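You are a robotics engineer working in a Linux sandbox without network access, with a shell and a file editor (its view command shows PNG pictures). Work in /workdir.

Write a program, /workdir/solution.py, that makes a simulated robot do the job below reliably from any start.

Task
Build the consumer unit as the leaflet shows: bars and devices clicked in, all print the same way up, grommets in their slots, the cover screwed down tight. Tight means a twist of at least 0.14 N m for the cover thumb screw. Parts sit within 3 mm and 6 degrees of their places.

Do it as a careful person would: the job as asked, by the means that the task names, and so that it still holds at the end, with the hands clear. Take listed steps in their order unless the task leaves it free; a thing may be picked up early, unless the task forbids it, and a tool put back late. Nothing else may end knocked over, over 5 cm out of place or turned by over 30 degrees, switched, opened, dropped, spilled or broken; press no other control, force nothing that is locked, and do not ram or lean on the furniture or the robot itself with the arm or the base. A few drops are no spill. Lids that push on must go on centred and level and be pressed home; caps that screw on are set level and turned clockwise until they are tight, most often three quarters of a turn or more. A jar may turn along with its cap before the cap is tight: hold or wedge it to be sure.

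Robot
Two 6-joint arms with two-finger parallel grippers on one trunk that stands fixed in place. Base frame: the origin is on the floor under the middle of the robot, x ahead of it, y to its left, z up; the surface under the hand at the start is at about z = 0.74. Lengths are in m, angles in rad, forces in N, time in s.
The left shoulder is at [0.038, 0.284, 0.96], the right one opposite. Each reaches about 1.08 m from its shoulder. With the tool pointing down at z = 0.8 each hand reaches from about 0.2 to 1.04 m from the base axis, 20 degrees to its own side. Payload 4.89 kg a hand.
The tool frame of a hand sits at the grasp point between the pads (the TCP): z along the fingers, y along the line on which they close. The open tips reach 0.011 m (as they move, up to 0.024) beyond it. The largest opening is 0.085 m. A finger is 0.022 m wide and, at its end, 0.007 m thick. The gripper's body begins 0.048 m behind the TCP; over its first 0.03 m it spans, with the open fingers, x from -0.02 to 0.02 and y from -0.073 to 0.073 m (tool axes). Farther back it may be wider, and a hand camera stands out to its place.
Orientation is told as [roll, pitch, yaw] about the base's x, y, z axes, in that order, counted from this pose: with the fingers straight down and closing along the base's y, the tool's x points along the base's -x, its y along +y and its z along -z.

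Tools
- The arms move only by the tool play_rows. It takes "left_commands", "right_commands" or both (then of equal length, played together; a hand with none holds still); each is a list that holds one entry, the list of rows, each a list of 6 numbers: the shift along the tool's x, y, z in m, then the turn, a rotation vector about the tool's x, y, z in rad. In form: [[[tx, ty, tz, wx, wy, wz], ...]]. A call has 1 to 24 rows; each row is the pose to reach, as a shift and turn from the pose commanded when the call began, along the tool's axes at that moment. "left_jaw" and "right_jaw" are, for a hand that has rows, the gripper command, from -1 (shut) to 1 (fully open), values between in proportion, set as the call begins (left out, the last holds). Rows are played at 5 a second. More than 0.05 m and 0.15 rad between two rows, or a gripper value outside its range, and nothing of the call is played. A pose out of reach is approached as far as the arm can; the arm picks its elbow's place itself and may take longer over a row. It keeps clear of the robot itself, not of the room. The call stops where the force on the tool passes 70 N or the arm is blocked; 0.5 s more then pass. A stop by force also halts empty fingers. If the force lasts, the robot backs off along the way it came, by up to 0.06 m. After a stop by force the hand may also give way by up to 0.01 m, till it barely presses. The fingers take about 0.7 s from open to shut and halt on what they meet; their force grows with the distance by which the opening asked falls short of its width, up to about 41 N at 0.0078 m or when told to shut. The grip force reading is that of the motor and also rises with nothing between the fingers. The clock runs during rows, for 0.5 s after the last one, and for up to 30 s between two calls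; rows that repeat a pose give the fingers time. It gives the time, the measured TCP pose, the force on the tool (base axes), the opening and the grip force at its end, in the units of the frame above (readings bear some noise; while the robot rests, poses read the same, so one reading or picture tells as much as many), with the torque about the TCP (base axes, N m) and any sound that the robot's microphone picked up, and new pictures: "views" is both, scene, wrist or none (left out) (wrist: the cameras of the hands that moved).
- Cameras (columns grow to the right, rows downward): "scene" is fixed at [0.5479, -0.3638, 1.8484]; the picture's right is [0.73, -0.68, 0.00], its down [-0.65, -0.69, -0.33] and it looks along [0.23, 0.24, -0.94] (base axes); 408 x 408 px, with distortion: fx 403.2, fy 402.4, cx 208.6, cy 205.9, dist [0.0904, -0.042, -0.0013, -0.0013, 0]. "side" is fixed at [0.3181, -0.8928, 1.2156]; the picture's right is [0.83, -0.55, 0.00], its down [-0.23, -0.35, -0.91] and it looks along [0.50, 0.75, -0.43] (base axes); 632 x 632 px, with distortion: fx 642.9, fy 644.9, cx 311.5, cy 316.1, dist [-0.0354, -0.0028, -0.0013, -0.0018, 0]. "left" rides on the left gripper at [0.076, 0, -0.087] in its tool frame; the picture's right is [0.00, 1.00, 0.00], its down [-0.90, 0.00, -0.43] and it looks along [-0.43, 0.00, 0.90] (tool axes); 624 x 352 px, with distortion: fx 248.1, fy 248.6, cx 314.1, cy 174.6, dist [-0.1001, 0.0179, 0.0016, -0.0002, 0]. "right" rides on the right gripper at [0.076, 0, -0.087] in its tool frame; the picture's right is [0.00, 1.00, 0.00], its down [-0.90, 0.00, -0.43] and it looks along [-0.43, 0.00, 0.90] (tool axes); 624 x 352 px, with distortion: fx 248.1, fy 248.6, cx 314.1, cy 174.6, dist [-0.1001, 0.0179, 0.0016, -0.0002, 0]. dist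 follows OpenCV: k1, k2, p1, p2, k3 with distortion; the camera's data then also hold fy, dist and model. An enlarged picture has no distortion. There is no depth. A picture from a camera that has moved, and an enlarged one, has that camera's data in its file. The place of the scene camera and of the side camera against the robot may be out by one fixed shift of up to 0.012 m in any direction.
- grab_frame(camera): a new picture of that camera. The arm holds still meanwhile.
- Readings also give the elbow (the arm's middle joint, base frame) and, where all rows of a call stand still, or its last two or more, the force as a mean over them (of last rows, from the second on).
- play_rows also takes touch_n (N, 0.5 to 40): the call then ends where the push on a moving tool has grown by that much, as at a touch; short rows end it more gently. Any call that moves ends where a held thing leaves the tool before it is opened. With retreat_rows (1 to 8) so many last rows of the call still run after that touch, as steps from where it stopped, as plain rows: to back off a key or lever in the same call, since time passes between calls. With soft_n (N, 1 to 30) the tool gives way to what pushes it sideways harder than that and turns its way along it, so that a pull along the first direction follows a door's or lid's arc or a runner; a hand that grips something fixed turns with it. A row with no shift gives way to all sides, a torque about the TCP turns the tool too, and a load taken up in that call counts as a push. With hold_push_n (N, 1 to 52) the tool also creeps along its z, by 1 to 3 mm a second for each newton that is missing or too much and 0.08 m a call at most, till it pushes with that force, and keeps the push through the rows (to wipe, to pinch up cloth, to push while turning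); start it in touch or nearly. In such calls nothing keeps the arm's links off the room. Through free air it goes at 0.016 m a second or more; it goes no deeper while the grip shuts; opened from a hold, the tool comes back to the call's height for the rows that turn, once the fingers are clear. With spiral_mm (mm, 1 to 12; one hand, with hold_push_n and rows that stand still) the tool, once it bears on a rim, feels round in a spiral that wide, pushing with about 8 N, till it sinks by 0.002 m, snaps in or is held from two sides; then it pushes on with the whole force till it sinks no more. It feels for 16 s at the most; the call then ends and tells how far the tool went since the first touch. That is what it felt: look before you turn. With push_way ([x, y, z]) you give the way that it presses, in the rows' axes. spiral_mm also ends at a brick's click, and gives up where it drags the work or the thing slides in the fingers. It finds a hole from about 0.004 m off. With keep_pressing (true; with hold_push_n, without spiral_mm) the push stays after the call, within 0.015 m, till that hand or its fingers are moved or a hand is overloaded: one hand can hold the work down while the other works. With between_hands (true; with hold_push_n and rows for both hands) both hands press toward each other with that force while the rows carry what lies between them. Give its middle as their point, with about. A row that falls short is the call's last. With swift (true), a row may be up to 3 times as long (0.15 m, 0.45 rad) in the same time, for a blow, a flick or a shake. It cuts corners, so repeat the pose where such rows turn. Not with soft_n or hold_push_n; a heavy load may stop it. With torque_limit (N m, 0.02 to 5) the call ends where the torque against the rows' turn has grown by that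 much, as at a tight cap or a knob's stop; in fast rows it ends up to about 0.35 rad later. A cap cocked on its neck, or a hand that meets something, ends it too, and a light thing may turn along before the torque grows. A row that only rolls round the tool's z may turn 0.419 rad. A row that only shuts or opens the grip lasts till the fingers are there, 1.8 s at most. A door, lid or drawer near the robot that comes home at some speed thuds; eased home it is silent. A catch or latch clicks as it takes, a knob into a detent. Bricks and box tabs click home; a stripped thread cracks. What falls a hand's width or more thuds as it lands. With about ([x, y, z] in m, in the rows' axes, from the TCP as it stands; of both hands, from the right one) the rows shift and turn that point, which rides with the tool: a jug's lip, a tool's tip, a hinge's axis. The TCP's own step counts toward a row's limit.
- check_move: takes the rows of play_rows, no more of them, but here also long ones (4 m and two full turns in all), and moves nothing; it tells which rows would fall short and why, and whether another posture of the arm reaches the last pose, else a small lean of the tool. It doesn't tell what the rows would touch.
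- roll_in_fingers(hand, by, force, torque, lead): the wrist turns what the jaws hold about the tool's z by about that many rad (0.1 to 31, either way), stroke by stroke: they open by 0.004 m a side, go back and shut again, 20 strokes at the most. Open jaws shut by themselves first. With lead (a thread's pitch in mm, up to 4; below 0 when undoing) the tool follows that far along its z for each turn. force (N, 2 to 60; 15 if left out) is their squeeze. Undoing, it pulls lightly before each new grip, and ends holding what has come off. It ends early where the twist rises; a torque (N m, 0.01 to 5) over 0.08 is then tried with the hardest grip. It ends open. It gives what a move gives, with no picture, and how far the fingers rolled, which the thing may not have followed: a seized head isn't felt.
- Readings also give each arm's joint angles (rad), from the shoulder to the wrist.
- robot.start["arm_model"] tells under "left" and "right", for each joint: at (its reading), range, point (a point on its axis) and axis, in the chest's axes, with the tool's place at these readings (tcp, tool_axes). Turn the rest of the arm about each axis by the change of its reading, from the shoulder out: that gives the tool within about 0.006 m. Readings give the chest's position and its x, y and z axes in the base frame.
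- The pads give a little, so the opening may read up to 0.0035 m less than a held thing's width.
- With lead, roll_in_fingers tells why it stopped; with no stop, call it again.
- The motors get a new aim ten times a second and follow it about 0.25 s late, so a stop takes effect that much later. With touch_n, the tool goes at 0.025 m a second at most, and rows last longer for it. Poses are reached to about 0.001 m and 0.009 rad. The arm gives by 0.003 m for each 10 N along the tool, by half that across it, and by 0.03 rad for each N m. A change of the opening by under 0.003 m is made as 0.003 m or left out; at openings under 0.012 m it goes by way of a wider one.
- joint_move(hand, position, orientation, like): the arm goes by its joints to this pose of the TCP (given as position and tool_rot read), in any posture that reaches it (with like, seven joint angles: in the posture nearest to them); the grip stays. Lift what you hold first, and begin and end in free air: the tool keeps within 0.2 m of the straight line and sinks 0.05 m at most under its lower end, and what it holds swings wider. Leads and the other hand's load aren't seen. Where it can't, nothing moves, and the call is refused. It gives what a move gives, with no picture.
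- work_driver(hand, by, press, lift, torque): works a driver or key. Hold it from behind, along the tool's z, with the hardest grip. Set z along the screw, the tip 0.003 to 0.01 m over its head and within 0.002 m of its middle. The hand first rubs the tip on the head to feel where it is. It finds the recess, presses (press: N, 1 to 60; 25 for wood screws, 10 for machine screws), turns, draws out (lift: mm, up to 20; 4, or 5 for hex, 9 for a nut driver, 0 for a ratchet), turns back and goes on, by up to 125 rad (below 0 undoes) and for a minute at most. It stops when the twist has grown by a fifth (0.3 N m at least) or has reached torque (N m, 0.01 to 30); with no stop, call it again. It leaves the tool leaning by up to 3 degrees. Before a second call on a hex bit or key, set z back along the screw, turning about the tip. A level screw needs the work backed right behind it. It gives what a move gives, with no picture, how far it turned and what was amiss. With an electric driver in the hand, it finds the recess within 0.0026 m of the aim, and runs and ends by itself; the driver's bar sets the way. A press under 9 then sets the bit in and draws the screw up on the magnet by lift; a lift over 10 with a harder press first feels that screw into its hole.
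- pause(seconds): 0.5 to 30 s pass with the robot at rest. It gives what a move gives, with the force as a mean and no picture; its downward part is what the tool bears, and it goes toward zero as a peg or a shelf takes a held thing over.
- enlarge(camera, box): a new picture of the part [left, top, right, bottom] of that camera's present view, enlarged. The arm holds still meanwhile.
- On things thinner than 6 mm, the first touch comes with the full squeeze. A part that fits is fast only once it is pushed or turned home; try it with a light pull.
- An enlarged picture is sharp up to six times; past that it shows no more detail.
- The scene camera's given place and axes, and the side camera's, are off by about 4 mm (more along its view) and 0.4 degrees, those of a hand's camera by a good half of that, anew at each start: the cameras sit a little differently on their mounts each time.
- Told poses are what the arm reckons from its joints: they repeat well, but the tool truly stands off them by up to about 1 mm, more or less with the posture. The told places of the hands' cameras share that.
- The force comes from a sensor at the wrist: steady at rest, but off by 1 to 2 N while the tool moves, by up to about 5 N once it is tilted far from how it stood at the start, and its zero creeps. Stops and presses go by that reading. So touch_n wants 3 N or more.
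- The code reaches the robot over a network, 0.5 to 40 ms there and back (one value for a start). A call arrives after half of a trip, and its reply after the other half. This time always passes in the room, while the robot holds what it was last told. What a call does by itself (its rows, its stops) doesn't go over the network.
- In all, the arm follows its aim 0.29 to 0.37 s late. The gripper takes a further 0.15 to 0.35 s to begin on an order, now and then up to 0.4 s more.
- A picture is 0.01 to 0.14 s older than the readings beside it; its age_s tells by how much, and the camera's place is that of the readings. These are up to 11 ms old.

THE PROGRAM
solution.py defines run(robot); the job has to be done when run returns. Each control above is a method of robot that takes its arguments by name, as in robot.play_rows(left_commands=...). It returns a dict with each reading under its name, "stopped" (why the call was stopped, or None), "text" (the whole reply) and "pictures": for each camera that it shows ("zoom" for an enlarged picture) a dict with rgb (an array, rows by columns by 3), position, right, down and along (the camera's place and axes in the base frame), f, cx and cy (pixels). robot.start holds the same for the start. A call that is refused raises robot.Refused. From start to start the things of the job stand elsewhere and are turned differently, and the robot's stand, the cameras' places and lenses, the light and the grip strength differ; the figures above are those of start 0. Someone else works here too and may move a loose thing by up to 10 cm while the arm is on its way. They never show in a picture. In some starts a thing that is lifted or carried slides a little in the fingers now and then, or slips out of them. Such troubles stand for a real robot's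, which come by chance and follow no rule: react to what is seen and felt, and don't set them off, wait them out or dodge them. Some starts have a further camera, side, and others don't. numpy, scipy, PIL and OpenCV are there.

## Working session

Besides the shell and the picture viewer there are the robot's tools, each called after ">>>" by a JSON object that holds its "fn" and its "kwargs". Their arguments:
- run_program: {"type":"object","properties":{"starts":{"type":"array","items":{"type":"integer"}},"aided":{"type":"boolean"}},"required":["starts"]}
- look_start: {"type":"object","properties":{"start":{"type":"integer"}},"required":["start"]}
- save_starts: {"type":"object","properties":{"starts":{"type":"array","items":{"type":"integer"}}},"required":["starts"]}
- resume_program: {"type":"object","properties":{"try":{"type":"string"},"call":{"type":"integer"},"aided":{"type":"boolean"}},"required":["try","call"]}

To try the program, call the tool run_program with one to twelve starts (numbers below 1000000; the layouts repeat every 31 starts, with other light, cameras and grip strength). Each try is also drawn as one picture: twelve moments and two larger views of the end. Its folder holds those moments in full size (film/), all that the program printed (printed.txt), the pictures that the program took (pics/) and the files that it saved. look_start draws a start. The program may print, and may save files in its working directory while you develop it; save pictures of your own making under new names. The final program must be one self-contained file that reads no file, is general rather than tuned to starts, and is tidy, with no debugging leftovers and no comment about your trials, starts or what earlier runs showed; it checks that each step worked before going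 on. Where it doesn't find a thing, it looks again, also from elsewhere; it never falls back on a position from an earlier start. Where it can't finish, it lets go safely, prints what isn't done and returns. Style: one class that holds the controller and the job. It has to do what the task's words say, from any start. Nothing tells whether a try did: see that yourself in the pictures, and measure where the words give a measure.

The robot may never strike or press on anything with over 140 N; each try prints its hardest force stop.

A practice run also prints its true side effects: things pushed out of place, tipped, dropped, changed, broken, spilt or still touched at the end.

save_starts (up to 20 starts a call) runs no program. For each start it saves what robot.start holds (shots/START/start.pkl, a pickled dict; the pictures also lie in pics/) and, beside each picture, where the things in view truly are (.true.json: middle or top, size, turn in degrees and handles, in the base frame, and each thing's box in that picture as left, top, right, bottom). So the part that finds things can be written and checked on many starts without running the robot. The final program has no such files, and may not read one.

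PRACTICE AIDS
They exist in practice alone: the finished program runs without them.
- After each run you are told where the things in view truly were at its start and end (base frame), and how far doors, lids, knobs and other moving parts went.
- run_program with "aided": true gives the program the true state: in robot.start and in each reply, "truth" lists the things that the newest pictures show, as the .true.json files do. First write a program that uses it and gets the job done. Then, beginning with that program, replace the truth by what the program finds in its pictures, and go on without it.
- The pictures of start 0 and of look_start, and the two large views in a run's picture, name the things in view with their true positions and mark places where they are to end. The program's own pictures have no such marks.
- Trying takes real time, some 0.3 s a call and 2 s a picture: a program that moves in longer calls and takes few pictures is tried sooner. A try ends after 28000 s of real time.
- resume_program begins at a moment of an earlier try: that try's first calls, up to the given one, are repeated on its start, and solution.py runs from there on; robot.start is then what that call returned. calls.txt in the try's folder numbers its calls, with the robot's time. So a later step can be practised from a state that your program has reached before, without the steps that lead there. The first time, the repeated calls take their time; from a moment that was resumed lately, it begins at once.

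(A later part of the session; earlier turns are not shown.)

```bash
cd /workdir; cat src/c_arm.py src/d_vision.py
```

```text
# ---------------------------------------------------------------- arm and gripper

UPPER_ARM, FOREARM, ARM_OFFSET, WRIST_LINK, TOOL_LENGTH = 0.425, 0.392, 0.134, 0.100, 0.242
JOINT_LOW = np.array([-2.9, -1.6, 0.22, 0.7, 0.4, -2.93])
JOINT_HIGH = np.array([2.9, 1.9, 2.6, 4.6, 2.74, 2.93])
OPEN, PLAY = 0.085, 0.009
CAMERA = pose((0.076, 0, -0.087), turn("y", -25.45) @ turn("z", 90))


def arm_base(hand):
    return np.array([0.06, SIDE[hand] * 0.42, 0.96])


def arm_chain(hand, joints):
    """For a stack of joint angles: the tool's poses, and four places along the forearm and the wrist."""
    side = SIDE[hand]
    heading, shoulder, elbow, wrist, lean, roll = joints.T
    swing = Rotation.from_euler("z", -side * heading[:, None]).as_matrix()
    pitch = shoulder + elbow - wrist
    upper, fore, link = (np.stack([np.sin(angle), 0 * angle, np.cos(angle)], axis=1)
                         for angle in (shoulder, shoulder + elbow, pitch + np.pi / 2))
    steps = [UPPER_ARM * upper + 0.7 * FOREARM * fore, 0.3 * FOREARM * fore,
             np.zeros_like(fore) - [0, side * ARM_OFFSET, 0], WRIST_LINK * link]
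    places = np.stack(steps, axis=1).cumsum(axis=1) @ swing.transpose(0, 2, 1) + arm_base(hand)
    angles = np.stack([pitch, side * (lean - np.pi / 2), side * roll], axis=1)
    tools = np.tile(np.eye(4), (len(joints), 1, 1))
    tools[:, :3, :3] = swing @ Rotation.from_euler("YXZ", angles).as_matrix() @ POINT_DOWN
    tools[:, :3, 3] = places[:, 3] + TOOL_LENGTH * tools[:, :3, 2]
    return tools, places


def arm_joints(hand, tools):
    """Joint angles (elbow up) for one tool pose or a stack of them, and which are within reach."""
    side, axes = SIDE[hand], tools[..., :3, :3] @ POINT_DOWN
    wrist = tools[..., :3, 3] - TOOL_LENGTH * tools[..., :3, 2] - arm_base(hand)
    radius = np.maximum(np.hypot(wrist[..., 0], wrist[..., 1]), ARM_OFFSET + 1e-6)
    heading = np.arctan2(wrist[..., 1], wrist[..., 0]) + side * np.arcsin(ARM_OFFSET / radius)
    cos, sin = np.cos(heading)[..., None], np.sin(heading)[..., None]
    outward, sideways = cos * axes[..., 0, :] + sin * axes[..., 1, :], cos * axes[..., 1, :] - sin * axes[..., 0, :]
    pitch = np.arctan2(outward[..., 2], axes[..., 2, 2])
    far = np.sqrt(radius ** 2 - ARM_OFFSET ** 2) - WRIST_LINK * np.cos(pitch)
    high = wrist[..., 2] + WRIST_LINK * np.sin(pitch)
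    elbow = np.arccos(np.clip((far ** 2 + high ** 2 - UPPER_ARM ** 2 - FOREARM ** 2) / (2 * UPPER_ARM * FOREARM), -1, 1))
    shoulder = np.arctan2(far, high) - np.arctan2(FOREARM * np.sin(elbow), UPPER_ARM + FOREARM * np.cos(elbow))
    joints = np.stack([-side * heading, shoulder, elbow, shoulder + elbow - pitch,
                       np.pi / 2 - side * np.arcsin(np.clip(sideways[..., 2], -1, 1)),
                       side * np.arctan2(sideways[..., 0], sideways[..., 1])], axis=-1)
    return joints, ((joints > JOINT_LOW) & (joints < JOINT_HIGH)).all(axis=-1)


def tip_reach(width):
    """How far the finger tips stand beyond the tool's origin at this opening."""
    return np.sqrt(0.0575 ** 2 - (0.037 - (OPEN - width) / 2) ** 2) - 0.033


def finger_solids(opening, grow=0.0):
    """Pad, knuckle and links of both fingers at an opening in mm."""
    tip, inner, solids = tip_reach(opening * MM) / MM, opening / 2, []
    for side in (-1, 1):
        for levels in (((tip + grow, 11, inner, inner + 7), (tip - 38, 11, inner, inner + 14)),
                       ((tip - 30, 14, inner + 7, inner + 14), (tip - 39, 19.5, inner + 1, inner + 20),
                        (tip - 48, 19.5, inner, inner + 32), (-78, 19.5, 7, 69), (-95, 19.5, 7, 69))):
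            solids.append(solid([(i * (half + grow), side * y, z) for z, half, near, far in levels
                                 for i in (-1, 1) for y in (near - grow / 2, far + grow)], "dark"))
    return solids


@lru_cache(maxsize=None)
def hand_outline(opening):
    """What the gripper hides from its camera, at an opening in mm."""
    return bulk(finger_solids(opening, grow=1.5) + [box((-22, 22), (-45, 45), (-100, -56), "dark")])


@lru_cache(maxsize=None)
def hand_skin(width, grow=0.0):
    """Points on the finger pads and on the rest of the hand, as it opens and shuts on a width in mm."""
    closed, opened = finger_solids(width, grow), finger_solids(min(width + PLAY / MM, OPEN / MM), grow)
    camera = solid(carried(CAMERA, np.array(list(product((-14, 14), (-14, 14), (-26, 0)))) * MM) / MM, "dark")
    rest = opened[1::2] + [camera, box((-20, 20), (-26, 26), (-100, -48), "dark"),
                           box((-54, 75), (-14, 14), (-125, -85), "dark"), drum(0, 0, [(-200, 42), (-96, 38)], "dark", 12)]
    pads = [s.points for s in closed[::2]] + [edge_samples([s], 4 * MM)[:, :3] for s in closed[::2] + opened[::2]]
    return np.vstack(pads), np.vstack([s.points for s in rest] + [edge_samples(rest, 14 * MM)[:, :3],
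                                                                   face_samples(rest, 18 * MM).points])
# ---------------------------------------------------------------- pictures

def project(view, points):
    """Pixels and depths of base-frame points."""
    local = carried(inverse(view.pose), points)
    return local[:, :2] / np.maximum(local[:, 2:], 1e-3) * view.focal + view.centre, local[:, 2]


def in_frame(view, pixels, depth, margin):
    size = np.array(view.image.shape[1::-1])
    return (depth > 0.03) & (pixels >= margin).all(axis=1) & (pixels <= size - 1 - margin).all(axis=1)


def sample(image, pixels):
    pixels = np.asarray(pixels, np.float32)
    return cv2.remap(image, pixels[..., 0], pixels[..., 1], cv2.INTER_LINEAR, borderMode=cv2.BORDER_REPLICATE)


def visible_edges(view, model, frame, things):
    """The model's edge samples that this view shows."""
    edges = model.edges
    points, eye = carried(frame, edges[:, :3]), view.pose[:3, 3]
    rays = unit(eye - points) @ frame[:3, :3]
    first, second = (rays * edges[:, 6:9]).sum(axis=1), (rays * edges[:, 9:12]).sum(axis=1)
    keep = in_frame(view, *project(view, points), 4) & (np.maximum(first, second) > 0)
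    keep &= ((edges[:, 12] == 0) | (first * second < 0)) & (np.abs((rays * edges[:, 3:6]).sum(axis=1)) < 0.95)
    others = [thing for thing in things if thing[0] is not model or not np.array_equal(thing[1], frame)]
    keep[keep] = ~hidden(points[keep], eye, [(model, frame)] + view.blinds + others)
    return edges[keep]


def edge_lines(view, frame, edges):
    """Places, pixels, pixel normals and pixels per metre of edge samples."""
    points = carried(frame, edges[:, :3])
    pixels, depth = project(view, points)
    along = unit(project(view, points + 0.2 * MM * edges[:, 3:6] @ frame[:3, :3].T)[0] - pixels)
    return points, pixels, along[:, ::-1] * [1, -1], view.focal / depth


def edge_contrast(view, pixels, normals, offsets):
    """How clear an edge lies across each normal at these pixel offsets: 1 is about the least that counts."""
    along = normals[:, ::-1] * [-1, 1]
    offsets = np.r_[offsets[0] - 1, offsets, offsets[-1] + 1]
    line = pixels[:, None] + offsets[None, :, None] * normals[:, None]
    strips = [sample(view.image, line + k * along[:, None]) for k in (-2, 0, 2)]
    mean = sum(strips) / 3
    across = np.linalg.norm(mean[:, 2:] - mean[:, :-2], axis=2)
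    lengthwise = np.linalg.norm(strips[2] - strips[0], axis=2)[:, 1:-1] / 2
    return across, np.maximum(across - lengthwise, 0) / (5 + 0.09 * mean[:, 1:-1].mean(axis=2))


def match_edges(view, pixels, normals, reach):
    """Offset in pixels to the nearest clear edge along each normal, and a weight for it."""
    span = int(np.ceil(reach)) + 1
    offsets = np.arange(-span, span + 1.0)
    across, contrast = edge_contrast(view, pixels, normals, offsets)
    before, here, after = across[:, :-2], across[:, 1:-1], across[:, 2:]
    worth = np.where((here >= before) & (here > after), np.tanh(contrast[:, 1:-1] / 2.5), 0)
    best = (worth * np.exp(-0.5 * (offsets[1:-1] / (0.6 * reach)) ** 2)).argmax(axis=1)
    pick = np.arange(len(best)), best
    bend = np.minimum(before[pick] - 2 * here[pick] + after[pick], -1e-6)
    fine = np.clip(0.5 * (before[pick] - after[pick]) / bend, -0.5, 0.5)
    return offsets[1:-1][best] + fine, np.clip(3 * worth[pick] - 0.5, 0, 1)


def edge_equations(view, frame, edges, reach):
    """Weighted linear equations for a base-frame shift of each edge sample (reach in metres)."""
    points, pixels, normals, scale = edge_lines(view, frame, edges)
    reach = max(1.5, reach * np.median(scale))
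    offset, weight = match_edges(view, pixels, normals, reach)
    slopes = np.stack([((project(view, points + 1e-4 * axis)[0] - pixels) * normals).sum(axis=1) / 1e-4
                       for axis in np.eye(3)], axis=1)
    weight = np.sqrt(weight / (1 + (offset / (0.4 * reach)) ** 2)) / (0.6 + 0.3 * reach)
    return points, slopes * weight[:, None], offset * weight


def twist_columns(frame, points, slopes):
    """Slopes against a shift and turn of the frame, in its own axes."""
    return np.hstack([slopes @ frame[:3, :3], np.cross(points - frame[:3, 3], slopes) @ frame[:3, :3]])


def fit(model, frame, views, things, freedom, reaches=(4, 3, 2, 1.2, 0.7, 0.5)):
    """Fit a model's pose to the edges in the views.

    freedom is (axes, spreads): how far the model may shift along and turn about these axes.
    """
    axes, spreads = freedom
    pivot = pose(carried(frame, model.centre), axes)
    held, step = inverse(pivot) @ frame, np.zeros(6)
    for reach in reaches:
        seen = [(view, visible_edges(view, model, frame, things)) for view in views]
        for _ in range(2):
            rows, values = [np.diag(1 / spreads)], [-step / spreads]
            for view, edges in seen:
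                if len(edges) >= 6:
                    points, slopes, offsets = edge_equations(view, frame, edges, reach * MM)
                    rows.append(twist_columns(pose(carried(frame, model.centre), axes), points, slopes) / 3)
                    values.append(offsets / 3)
            step += np.linalg.lstsq(np.vstack(rows), np.concatenate(values), rcond=None)[0]
            frame = pivot @ pose_of(step) @ held
    return frame


def calibrate(parts, views, mounts, reaches):
    """Fit how the cameras sit on the hands together with the places of the parts on the table."""
    first_view, first_part = 6 * len(HANDS), 6 * len(HANDS) + 3 * len(views)
    spreads = np.r_[np.tile([3 * MM] * 3 + [0.005] * 3, len(HANDS)), np.full(3 * len(views), 0.3 * MM),
                    np.tile([0.01, 0.01, 0.2], len(parts))]
    state = np.r_[np.concatenate([step_of(mounts[hand]) for hand in HANDS]), np.zeros(len(spreads) - first_view)]
    for reach in reaches:
        normal, right = np.diag(spreads ** -2), -state / spreads ** 2
        things = outlines(parts)
        for (v, view), (p, part) in product(enumerate(views), enumerate(parts)):
            edges = visible_edges(view, part.kind.model, part.frame, things)
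            if len(edges) >= 6:
                points, slopes, offsets = edge_equations(view, part.frame, edges, reach * MM)
                rows = np.hstack([-twist_columns(view.pose, points, slopes), -slopes,
                                  twist_columns(pose(part.frame[:3, 3]), points, slopes)[:, [0, 1, 5]]]) / 2
                columns = np.r_[6 * HANDS.index(view.hand) + np.arange(6), first_view + 3 * v + np.arange(3),
                                first_part + 3 * p + np.arange(3)]
                normal[np.ix_(columns, columns)] += rows.T @ rows
                right[columns] += rows.T @ offsets / 2
        change = np.linalg.solve(normal, right)
        state[:first_part] += change[:first_part]
        mounts.update({hand: pose_of(step) for hand, step in zip(HANDS, state[:first_view].reshape(-1, 6))})
        for view, slip in zip(views, state[first_view:first_part].reshape(-1, 3)):
            view.pose = shifted(view.told @ mounts[view.hand], slip)
        for part, (x, y, yaw) in zip(parts, change[first_part:].reshape(-1, 3)):
            part.frame = pose(part.frame[:3, 3] + [x, y, 0], turn("z", np.degrees(yaw)) @ part.frame[:3, :3])


def outlines(parts):
    return [(part.kind.model, part.frame) for part in parts]


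def edge_support(model, frame, views, things):
    """How well edges in the views bear a model's outline out, from 0 to 1, and on how many samples that rests.

    The worst of the model's three directions counts half, so that a part that slid along its length is noticed.
    """
    hits, counts = np.zeros(3), np.zeros(3)
    for view in views:
        edges = visible_edges(view, model, frame, things)
        rays = carried(inverse(frame), view.pose[:3, 3]) - edges[:, :3]
        edges = edges[(rays * edges[:, 6:9]).sum(axis=1) * (rays * edges[:, 9:12]).sum(axis=1) < 0]
        if len(edges) >= 6:
            _, pixels, normals, scale = edge_lines(view, frame, edges)
            offset, weight = match_edges(view, pixels, normals, 3.0)
            axes = np.abs(edges[:, 3:6]).argmax(axis=1)
            hits += np.bincount(axes, weight * np.exp(-0.5 * (offset / np.maximum(1.2, 0.7 * MM * scale)) ** 2), 3)
            counts += np.bincount(axes, minlength=3)
    overall, few = hits.sum() / (counts.sum() + 10), 0.1 * counts.sum() + 5
    return (overall + ((hits + few * overall) / (counts + few)).min()) / 2, counts.sum()
```

```bash
cd /workdir; cat src/e_finding.py src/f_search.py
```

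```text
# ---------------------------------------------------------------- finding things

LABELS = ("wood", "light", "shade", "white", "grey", "dark", "red", "yellow", "blue", "green")
CHROMA = [("red", 0.62, 0.04), ("yellow", 0.17, 0.55), ("yellow", 0.0, 0.3), ("blue", -0.18, -0.4), ("green", -0.33, 0.42)]
LIKES = {
    "wood": {"wood": 1, "light": 1, "shade": 0},
    "light": {"light": 1, "wood": -0.2, "yellow": 0.5},
    "white": {"white": 1, "grey": 0.5, "dark": -0.5, "shade": -0.5},
    "grey": {"white": 0.2, "grey": 1, "dark": 0.3, "shade": -0.5},
    "dark": {"grey": 0.3, "dark": 1, "shade": 0},
    "knurled": {"dark": 1, "grey": 0.8, "white": 0, "shade": 0.2},
    "neutral": {"white": 1, "grey": 1, "dark": 1, "shade": 0},
    "pale": {"white": 1, "grey": 1, "dark": 0.3, "shade": -0.3},
    "brass": {"yellow": 1, "light": 0.5, "shade": 0.5, "wood": 0, "red": 0.3, "dark": 0.3, "grey": 0, "white": 0},
    "yellow": {"yellow": 1, "white": 0, "light": -0.3, "dark": -0.5, "shade": -0.5},
    **{tone: {tone: 1, "dark": -0.5, "shade": -0.5, "white": -0.5} for tone in ("red", "blue", "green")}}
LIKENESS = np.array([[LIKES[tone].get(label, -1) for label in LABELS] for tone in TONES], np.float32)
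CELL, CORNER, CELLS = 0.003, np.array([0.42, -0.84]), (300, 560)
ON_TABLE = (np.eye(3), np.array([0.01, 0.01, 1e-5, 1e-4, 1e-4, 0.2]))
ANY_WAY = (np.eye(3), np.array([0.006, 0.006, 0.006, 0.15, 0.15, 0.15]))


def colour_labels(image, usual_wood):
    """The colour of each pixel as an index into LABELS, judged against the table's wood; and the wood's brightness."""
    red, green, blue = np.moveaxis(image, 2, 0)
    chroma = np.dstack([red - green, green - blue]) / (image.max(axis=2, keepdims=True) + 8)
    value, wood_chroma = image.mean(axis=2), np.array([0.22, 0.21])
    woody = (np.linalg.norm(chroma - wood_chroma, axis=2) < 0.09) & (value > 60)
    if woody.mean() > 0.15:
        wood_chroma, usual_wood = np.median(chroma[woody], axis=0), np.median(value[woody])
    names, *centres = zip(("wood", *wood_chroma), ("grey", *0.15 * wood_chroma), *CHROMA)
    nearest = np.argmin([((chroma - centre) ** 2).sum(axis=2) for centre in zip(*centres)], axis=0)
    wood, neutral = (nearest == 0).astype(np.float32), nearest == 1
    light = value * cv2.blur(wood, (81, 81)) > 1.12 * cv2.blur(value * wood, (81, 81))
    value /= usual_wood
    labels = np.array([LABELS.index(name) for name in names], np.uint8)[nearest]
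    for name, where in (("light", (wood > 0) & light), ("shade", (wood > 0) & (value < 0.4)),
                        ("white", neutral & (value > 1.5)), ("dark", neutral & (value < 0.72) | (value < 0.12))):
        labels[where] = LABELS.index(name)
    return labels, usual_wood


def free_pixels(view, things):
    """1 where neither the hand nor one of the things shows."""
    mask = np.ones(view.labels.shape, np.uint8)
    for model, frame in view.blinds + things:
        for s in model.solids:
            pixels, depth = project(view, carried(frame, s.points))
            if (depth > 0.005).sum() > 2:
                cv2.fillConvexPoly(mask, cv2.convexHull(pixels[depth > 0.005].round().astype(np.int32)), 0)
    return cv2.erode(mask, np.ones((5, 5))).astype(np.float32)


def grid_warp(view, height):
    """The mapping from the cells of the table's grid, at this height, to the pixels of a view."""
    lens = np.array([[view.focal, 0, view.centre[0]], [0, view.focal, view.centre[1]], [0, 0, 1]])
    return lens @ inverse(view.pose)[:3] @ [[CELL, 0, CORNER[0]], [0, CELL, CORNER[1]], [0, 0, height], [0, 0, 1]]


def tone_map(views, masks, tone, height):
    """Over the grid of the table: how well the views agree that there is this tone at this height."""
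    total = np.zeros(CELLS[::-1] + (2,), np.float32)
    for view, mask in zip(views, masks):
        warp = grid_warp(view, height)
        ahead = np.add.outer(warp[2, 1] * np.arange(CELLS[1]), warp[2, 0] * np.arange(CELLS[0]) + warp[2, 2]) > 0
        total += ahead[..., None] * cv2.warpPerspective(np.dstack([LIKENESS[tone][view.labels] * mask, mask]), warp,
                                                        CELLS, flags=cv2.INTER_LINEAR | cv2.WARP_INVERSE_MAP)
    return (total[..., 0] - 0.2) / (total[..., 1] + 0.3)


def cell_steps(offsets):
    """Level offsets as steps of the index into the flattened grid."""
    return np.round(offsets[..., :2] / CELL).astype(int) @ [1, CELLS[0]]


def bench_map(views):
    """The cells that belong to the table top, judged from the wood along its front."""
    wood = tone_map(views, [free_pixels(view, []) for view in views], TONES.index("wood"), TABLE) > 0.3
    wood = cv2.morphologyEx(wood.astype(np.uint8), cv2.MORPH_OPEN, np.ones((7, 7)))
    front = np.argmax(wood.sum(axis=0) > 0.4 * wood.sum(axis=0).max())
    rows = np.flatnonzero(wood[:, front:front + 50].any(axis=1))
    bench = np.zeros_like(wood)
    bench[rows[0]:rows[-1] + 1, front:-30] = 1
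    return bench


def template(model, rest):
    """Points on a resting part with their tones, the commonest tone, and points just outside its rim."""
    rng = np.random.default_rng(0)
    points, tones = carried(rest, model.faces.points), model.faces.tones
    upward, low = model.faces.normals @ rest[2, :3], points[:, 2] < TABLE + 0.09
    top = low & (upward > 0.3)
    top[top] = ~hidden(points[top] + 0.3 * MM * UP, 100 * UP, [(model, rest)])
    used = top | low & (np.abs(upward) < 0.3) & (points[:, 2] > TABLE + 0.02) & (rng.random(len(points)) < 0.3)
    names, counts = np.unique(tones[used], return_counts=True)
    shares = np.sqrt(counts) / np.sqrt(counts).sum()
    chosen = np.concatenate([rng.choice(np.flatnonzero(used & (tones == name)), int(70 * share) + 1)
                             for name, share in zip(names, shares)])
    rim = rng.choice(points[top], 3000) + 6 * MM * unit(rng.normal(size=(3000, 3)) * [1, 1, 0])
    rim = rim[KDTree(points[top, :2]).query(rim[:, :2])[0] > 4.5 * MM]
    rim = rim[~hidden(rim * [1, 1, 0], 100 * UP, [(model, rest)])][:40]
    return points[chosen], tones[chosen], names[counts.argmax()], rim


def proposals(kind, views, things, bench):
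    """Poses in which a part of this kind may rest on the table, with their scores, the likeliest first."""
    masks = [free_pixels(view, things) * cv2.warpPerspective(bench, grid_warp(view, TABLE), view.labels.shape[::-1])
             for view in views]
    layer = lru_cache(maxsize=None)(lambda tone, level: tone_map(views, masks, tone, TABLE + 5 * MM * level))
    model, found = kind.model, []
    stride, tried, yaw_step = (4, 6000, 5) if model.radius > 0.1 else (1, 2000, 10)
    for rest, doubt in [(rest, 0.0) for rest in kind.rests] + [(rest, 0.12) for rest in kind.odd_rests]:
        rest = shifted(rest, -carried(rest, model.centre) * [1, 1, 0])
        points, tones, main, rim = template(model, rest)
        levels, rim_levels = (np.round((each[:, 2] - TABLE) / (5 * MM)) for each in (points, rim))

        def match(places, yaws):
            cells, turns = cell_steps(places - CORNER)[:, None], turn("z", yaws[:, None])
            top = sum(layer(tone, level).take(cells + cell_steps(turns @ point), mode="clip")
                      for point, tone, level in zip(points, tones, levels))
            beside = sum(layer(main, level).take(cells + cell_steps(turns @ point), mode="clip").clip(-0.5)
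                         for point, level in zip(rim, rim_levels))
            return top / len(points) - 0.5 * beside / len(rim)

        span = int(1.6 * np.linalg.norm(points[:, :2], axis=1).mean() / CELL) | 1
        rough = np.mean([layer(main, level) for level in levels[tones == main]], axis=0)
        rough = cv2.blur(rough, (span, span)) - cv2.blur(rough, (4 * span + 1, 4 * span + 1))
        rough += 2 * (rough - cv2.dilate(rough, np.ones((span, span))))
        rough = np.where(bench > 0, rough, -9)[::stride, ::stride]
        likely = np.unravel_index(np.argsort(-rough, axis=None)[:tried], rough.shape)
        places, yaws = CORNER + CELL * stride * np.stack(likely[::-1], axis=1), np.arange(0, 360, yaw_step)
        scores = match(places, yaws)
        for _ in range(2 * kind.count + (8 if model.radius < 0.02 and not doubt else 2)):
            where, which = np.unravel_index(scores.argmax(), scores.shape)
            scores[np.linalg.norm(places - places[where], axis=1) < 0.8 * model.radius] = -9
            near = places[where] + CELL * np.array(list(product(range(-2 * stride, 2 * stride + 1), repeat=2)))
            near_yaws = yaws[which] + yaw_step * np.linspace(-1, 1, 9)
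            fine = match(near, near_yaws)
            where, which = np.unravel_index(fine.argmax(), fine.shape)
            found.append((fine.max() - doubt, doubt, pose((*near[where], 0), turn("z", near_yaws[which])) @ rest))
    return sorted(found, key=lambda entry: -entry[0])


def colour_support(model, frame, views, things):
    """How well the colours in the views agree with the model's visible faces, from -1 to 1."""
    faces, total, weight = model.faces, 0.0, 3.0
    points, normals = carried(frame, faces.points), faces.normals @ frame[:3, :3].T
    for view in views:
        eye = view.pose[:3, 3]
        pixels, depth = project(view, points)
        facing = (unit(eye - points) * normals).sum(axis=1)
        seen = in_frame(view, pixels, depth, 1) & (facing > 0.2)
        seen[seen] = ~hidden(points[seen], eye, [(model, frame)] + view.blinds + things)
        labels = view.labels[tuple(pixels[seen].round().astype(int).T[::-1])]
        total += facing[seen] @ LIKENESS[faces.tones[seen], labels]
        weight += facing[seen].sum()
    return total / weight


def belief(model, frame, views, things):
    """How well colours and edges bear a pose out: about 0.7 if it is right, under 0.45 if it is wrong."""
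    return 0.35 * colour_support(model, frame, views, things) + 0.65 * edge_support(model, frame, views, things)[0]


def showing(views, model, frame):
    """The views in which some of a model lies."""
    points = carried(frame, model.edges[::10, :3])
    return [view for view in views if in_frame(view, *project(view, points), 4).mean() > 0.2]


def overlap(model, frame, things):
    """The share of a model's surface that lies within other things."""
    points = carried(frame, model.faces.points[::4] - 1.5 * MM * model.faces.normals[::4])
    return sum(inside(other, carried(inverse(place), points)).any(axis=1).mean() for other, place in things
               if np.linalg.norm(carried(place, other.centre) - carried(frame, model.centre)) < other.radius + model.radius)


def settle(kind, frame, views, things, freedom=ON_TABLE, jumps=()):
    """Fit a pose, also from a jump aside and the other way round. Returns the best belief and its pose."""
    model, views = kind.model, showing(views, kind.model, frame)
    pivot = pose(carried(frame, model.faces.points.mean(axis=0)))
    starts = [frame] + [shifted(frame, jump * MM * side * axis) for jump in jumps for side in (-1, 1)
                        for axis in frame[:3, :2].T]
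    if model.radius < 0.04 and abs(frame[2, 2]) < 0.5 and freedom is ON_TABLE:
        starts += [pivot @ pose(rotation=turn("z", yaw)) @ inverse(pivot) @ frame
                   for yaw in ((60, 120, 180, 240, 300) if model.radius < 0.02 else (180,))]
    ways = [fit(model, start, views, things, freedom, (6, 4, 3, 2, 1.2)) for start in starts]
    ways += [way @ HALF_TURN for way in ways if kind.handed]
    return max(((belief(model, way, views, things) - 0.02 * (way is not ways[0]), way) for way in ways), key=lambda entry: entry[0])


def find(kind, count, views, things, bench):
    """The poses of up to count resting parts of one kind, apart from the known things."""
    fitted, found = [], []
    listed = proposals(kind, views, things, bench)
    for score, doubt, frame in listed[:6 * kind.count + 2]:
        if score > min(0.4, listed[0][0] - 0.3) and sum(score > 0.68 for score, _ in fitted) < 3 * count:
            score, frame = settle(kind, frame, views, things, jumps=[12] * (kind.model.radius > 0.1 and kind.handed))
            fitted.append((score - doubt, frame))
    for score, frame in sorted(fitted, key=lambda entry: -entry[0]):
        others = things + [(kind.model, place) for place in found]
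        if score > (0.3 if kind.model.radius > 0.1 else 0.48) and len(found) < count and overlap(kind.model, frame, others) < 0.03:
            found.append(frame)
    if 0 < len(found) < count:
        found += find(kind, count - len(found), views, things + [(kind.model, place) for place in found], bench)
    return found
# ---------------------------------------------------------------- finding a fallen part in any pose

SQUARE_TURNS = Rotation.create_group("O").as_matrix()
BEARINGS = unit(np.array([point for point in product(range(-3, 4), repeat=3) if np.abs(point).max() == 3]))
EDGE_WAYS = 8


@lru_cache(maxsize=None)
def aspects(name):
    """How a part shows from each bearing: points and directions on its outline, points and tones on its faces."""
    model, rows = KINDS[name].model, []

    def drawn(weights):
        return np.searchsorted(weights.cumsum(), (np.arange(36) + 0.5) / 36 * weights.sum())

    for eye in model.centre + (0.2 + model.radius) * BEARINGS:
        edges, faces, itself = model.edges, model.faces, [(model, np.eye(4))]
        rays = unit(eye - edges[:, :3])
        outline = (rays * edges[:, 6:9]).sum(axis=1) * (rays * edges[:, 9:12]).sum(axis=1) < 0
        edges = edges[drawn(outline * ~hidden(edges[:, :3], eye, itself) * np.linalg.norm(np.cross(rays, edges[:, 3:6]), axis=1))]
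        seen = drawn((unit(eye - faces.points) * faces.normals).sum(axis=1).clip(0) * ~hidden(faces.points, eye, itself))
        rows.append((np.vstack([edges[:, :3], faces.points[seen]]).T - model.centre[:, None], edges[:, 3:6].T, faces.tones[seen]))
    points, directions, tones = map(np.array, zip(*rows))
    return points.astype(np.float32), directions.astype(np.float32), tones


def clues(view, things):
    """What a view shows that the known things do not explain, at half its size: colours, and edges by direction."""
    image, labels = view.image[::2, ::2], view.labels[::2, ::2]
    pixels = 2 * np.dstack(np.meshgrid(*map(np.arange, labels.shape[::-1]))).reshape(-1, 2)
    rays = unit(np.c_[pixels - view.centre, np.full(len(pixels), view.focal)])
    distances, tones = cast(view.pose[:3, 3], rays @ view.pose[:3, :3].T, things + view.blinds)
    distances = np.minimum(distances, (view.pose[2, 3] - TABLE) / (-rays @ view.pose[2, :3]).clip(0.01))
    depth, tones = (distances * rays[:, 2]).reshape(labels.shape).astype(np.float32), tones.reshape(labels.shape)
    known = (cv2.morphologyEx(tones.astype(np.uint8), cv2.MORPH_GRADIENT, np.ones((3, 3))) > 0) \
        | (np.abs(cv2.Laplacian(depth, -1)) > 0.7 * MM)
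    free = 1 - cv2.dilate(known.astype(np.float32), np.ones((3, 3)))
    across, down = (cv2.Sobel(image, -1, *order) / 4 for order in ((1, 0), (0, 1)))
    slopes = np.array([np.linalg.norm(down * np.cos(angle) - across * np.sin(angle), axis=2)
                       for angle in np.arange(EDGE_WAYS) * np.pi / EDGE_WAYS])
    edges = free * np.tanh((slopes - 2 * np.roll(slopes, EDGE_WAYS // 2, axis=0)).clip(0) / (12 + 0.2 * image.mean(axis=2)))
    depth[[0, -1]] = depth[:, [0, -1]] = 0
    return Record(view=view, depth=depth, edges=edges.astype(np.float32),
                  colours=(LIKENESS[:, labels] - LIKENESS[tones, labels]) / 2)


def clue_scores(name, turns, places, clue, blur):
    """How well each of many poses (turn, place of the middle) of a part explains the clues of one view."""
    points, directions, tones = aspects(name)
    view, (height, width), count = clue.view, clue.depth.shape, tones.shape[1]
    kernel = np.ones((2 * blur + 1,) * 2)
    edges = np.array([cv2.GaussianBlur(cv2.dilate(each, kernel), (0, 0), 0.5 + 0.7 * blur) for each in clue.edges])
    edges -= 0.7 * np.array([cv2.blur(each, (41, 41)) for each in edges])
    turns = (view.pose[:3, :3].T @ turns).astype(np.float32)
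    places = carried(inverse(view.pose), places).astype(np.float32)
    bearing = (-(places[:, None] @ turns)[:, 0] @ BEARINGS.T.astype(np.float32)).argmax(axis=1)
    x, y, z = (turns @ points[bearing] + places[..., None]).swapaxes(0, 1)
    x, y = x / z, y / z
    cells = ((y * view.focal + view.centre[1] + 1) / 2).astype(int).clip(0, height - 1) * width \
        + ((x * view.focal + view.centre[0] + 1) / 2).astype(int).clip(0, width - 1)
    shows = z < clue.depth.take(cells) + 3 * MM
    dx, dy, dz = (turns @ directions[bearing]).swapaxes(0, 1)
    ways = np.rint(np.arctan2(dy - y[:, :count] * dz, dx - x[:, :count] * dz) * EDGE_WAYS / np.pi).astype(int) % EDGE_WAYS
    return (shows * np.hstack([edges.take(ways * clue.depth.size + cells[:, :count]),
                               0.6 * clue.colours.take(tones[bearing] * clue.depth.size + cells[:, count:])])).mean(axis=1)


def search(name, around, width, views, things):
    """Look for a part in any pose about a place. Returns the best belief and its pose.

    Many guesses are dropped onto the known things; the best of them are varied and sifted, round after round.
    """
    kind, rng, land = KINDS[name], np.random.default_rng(), terrain(things)[..., 0]
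    model, evidence = kind.model, [clues(view, things) for view in views]
    skin = rng.choice(model.edges[:, :3], 40) - model.centre

    def wobble(count, angle):
        return Rotation.from_rotvec(rng.normal(size=(count, 3)) * rng.uniform(0, angle, (count, 1))).as_matrix()

    def dropped(spots):
        count = len(spots)
        turns = wobble(count, 0.5) @ turn("z", rng.uniform(0, 360, (count, 1))) @ rng.choice(SQUARE_TURNS, count)
        points = skin @ turns.transpose(0, 2, 1) + spots[:, None] * [1, 1, 0]
        heights = np.sort(under(land, MM, points) - points[..., 2], axis=1)[np.arange(count), -1 - rng.integers(0, 5, count)]
        return turns, np.c_[spots[:, :2], heights]

    turns, places = dropped(around + width * rng.normal(size=(40000, 3)))
    for keep, blur in ((4000, 5), (4000, 4), (3000, 3), (2000, 3), (1000, 2), (500, 2), (200, 1), (100, 1), (40, 1), (12, 0)):
        order = np.argsort(-sum(clue_scores(name, turns, places, clue, blur) for clue in evidence))
        niches = np.rint(np.hstack([places[order] / (8 * MM), 2 * turns[order, :, 2], 2 * turns[order, :, 1] * (len(kind.twins) < 3)]))
        best = order[np.sort(np.unique(niches, axis=0, return_index=True)[1])[:keep]]
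        turns, places = turns[best], places[best]
        if blur:
            parents = (keep * rng.random(6000 + 5 * keep) ** 2).astype(int) % len(best)
            flips = np.where(rng.random((len(parents), 1, 1)) < 0.15, rng.choice(SQUARE_TURNS, len(parents)), np.eye(3))
            fresh = dropped(places[parents[:3 * keep]] + 8 * MM * rng.normal(size=(3 * keep, 3)))
            turns = np.vstack([turns, fresh[0], wobble(len(parents), 3 * MM * blur / max(model.radius, 0.03)) @ turns[parents] @ flips])
            places = np.vstack([places, fresh[1], places[parents] + blur * MM * rng.normal(size=(len(parents), 3))])
    fitted = [settle(kind, pose(place - axes @ model.centre, axes), views, things, ANY_WAY) for axes, place in zip(turns, places)]
    return max(((score - 2 * overlap(model, frame, things), frame) for score, frame in fitted), key=lambda entry: entry[0])
```

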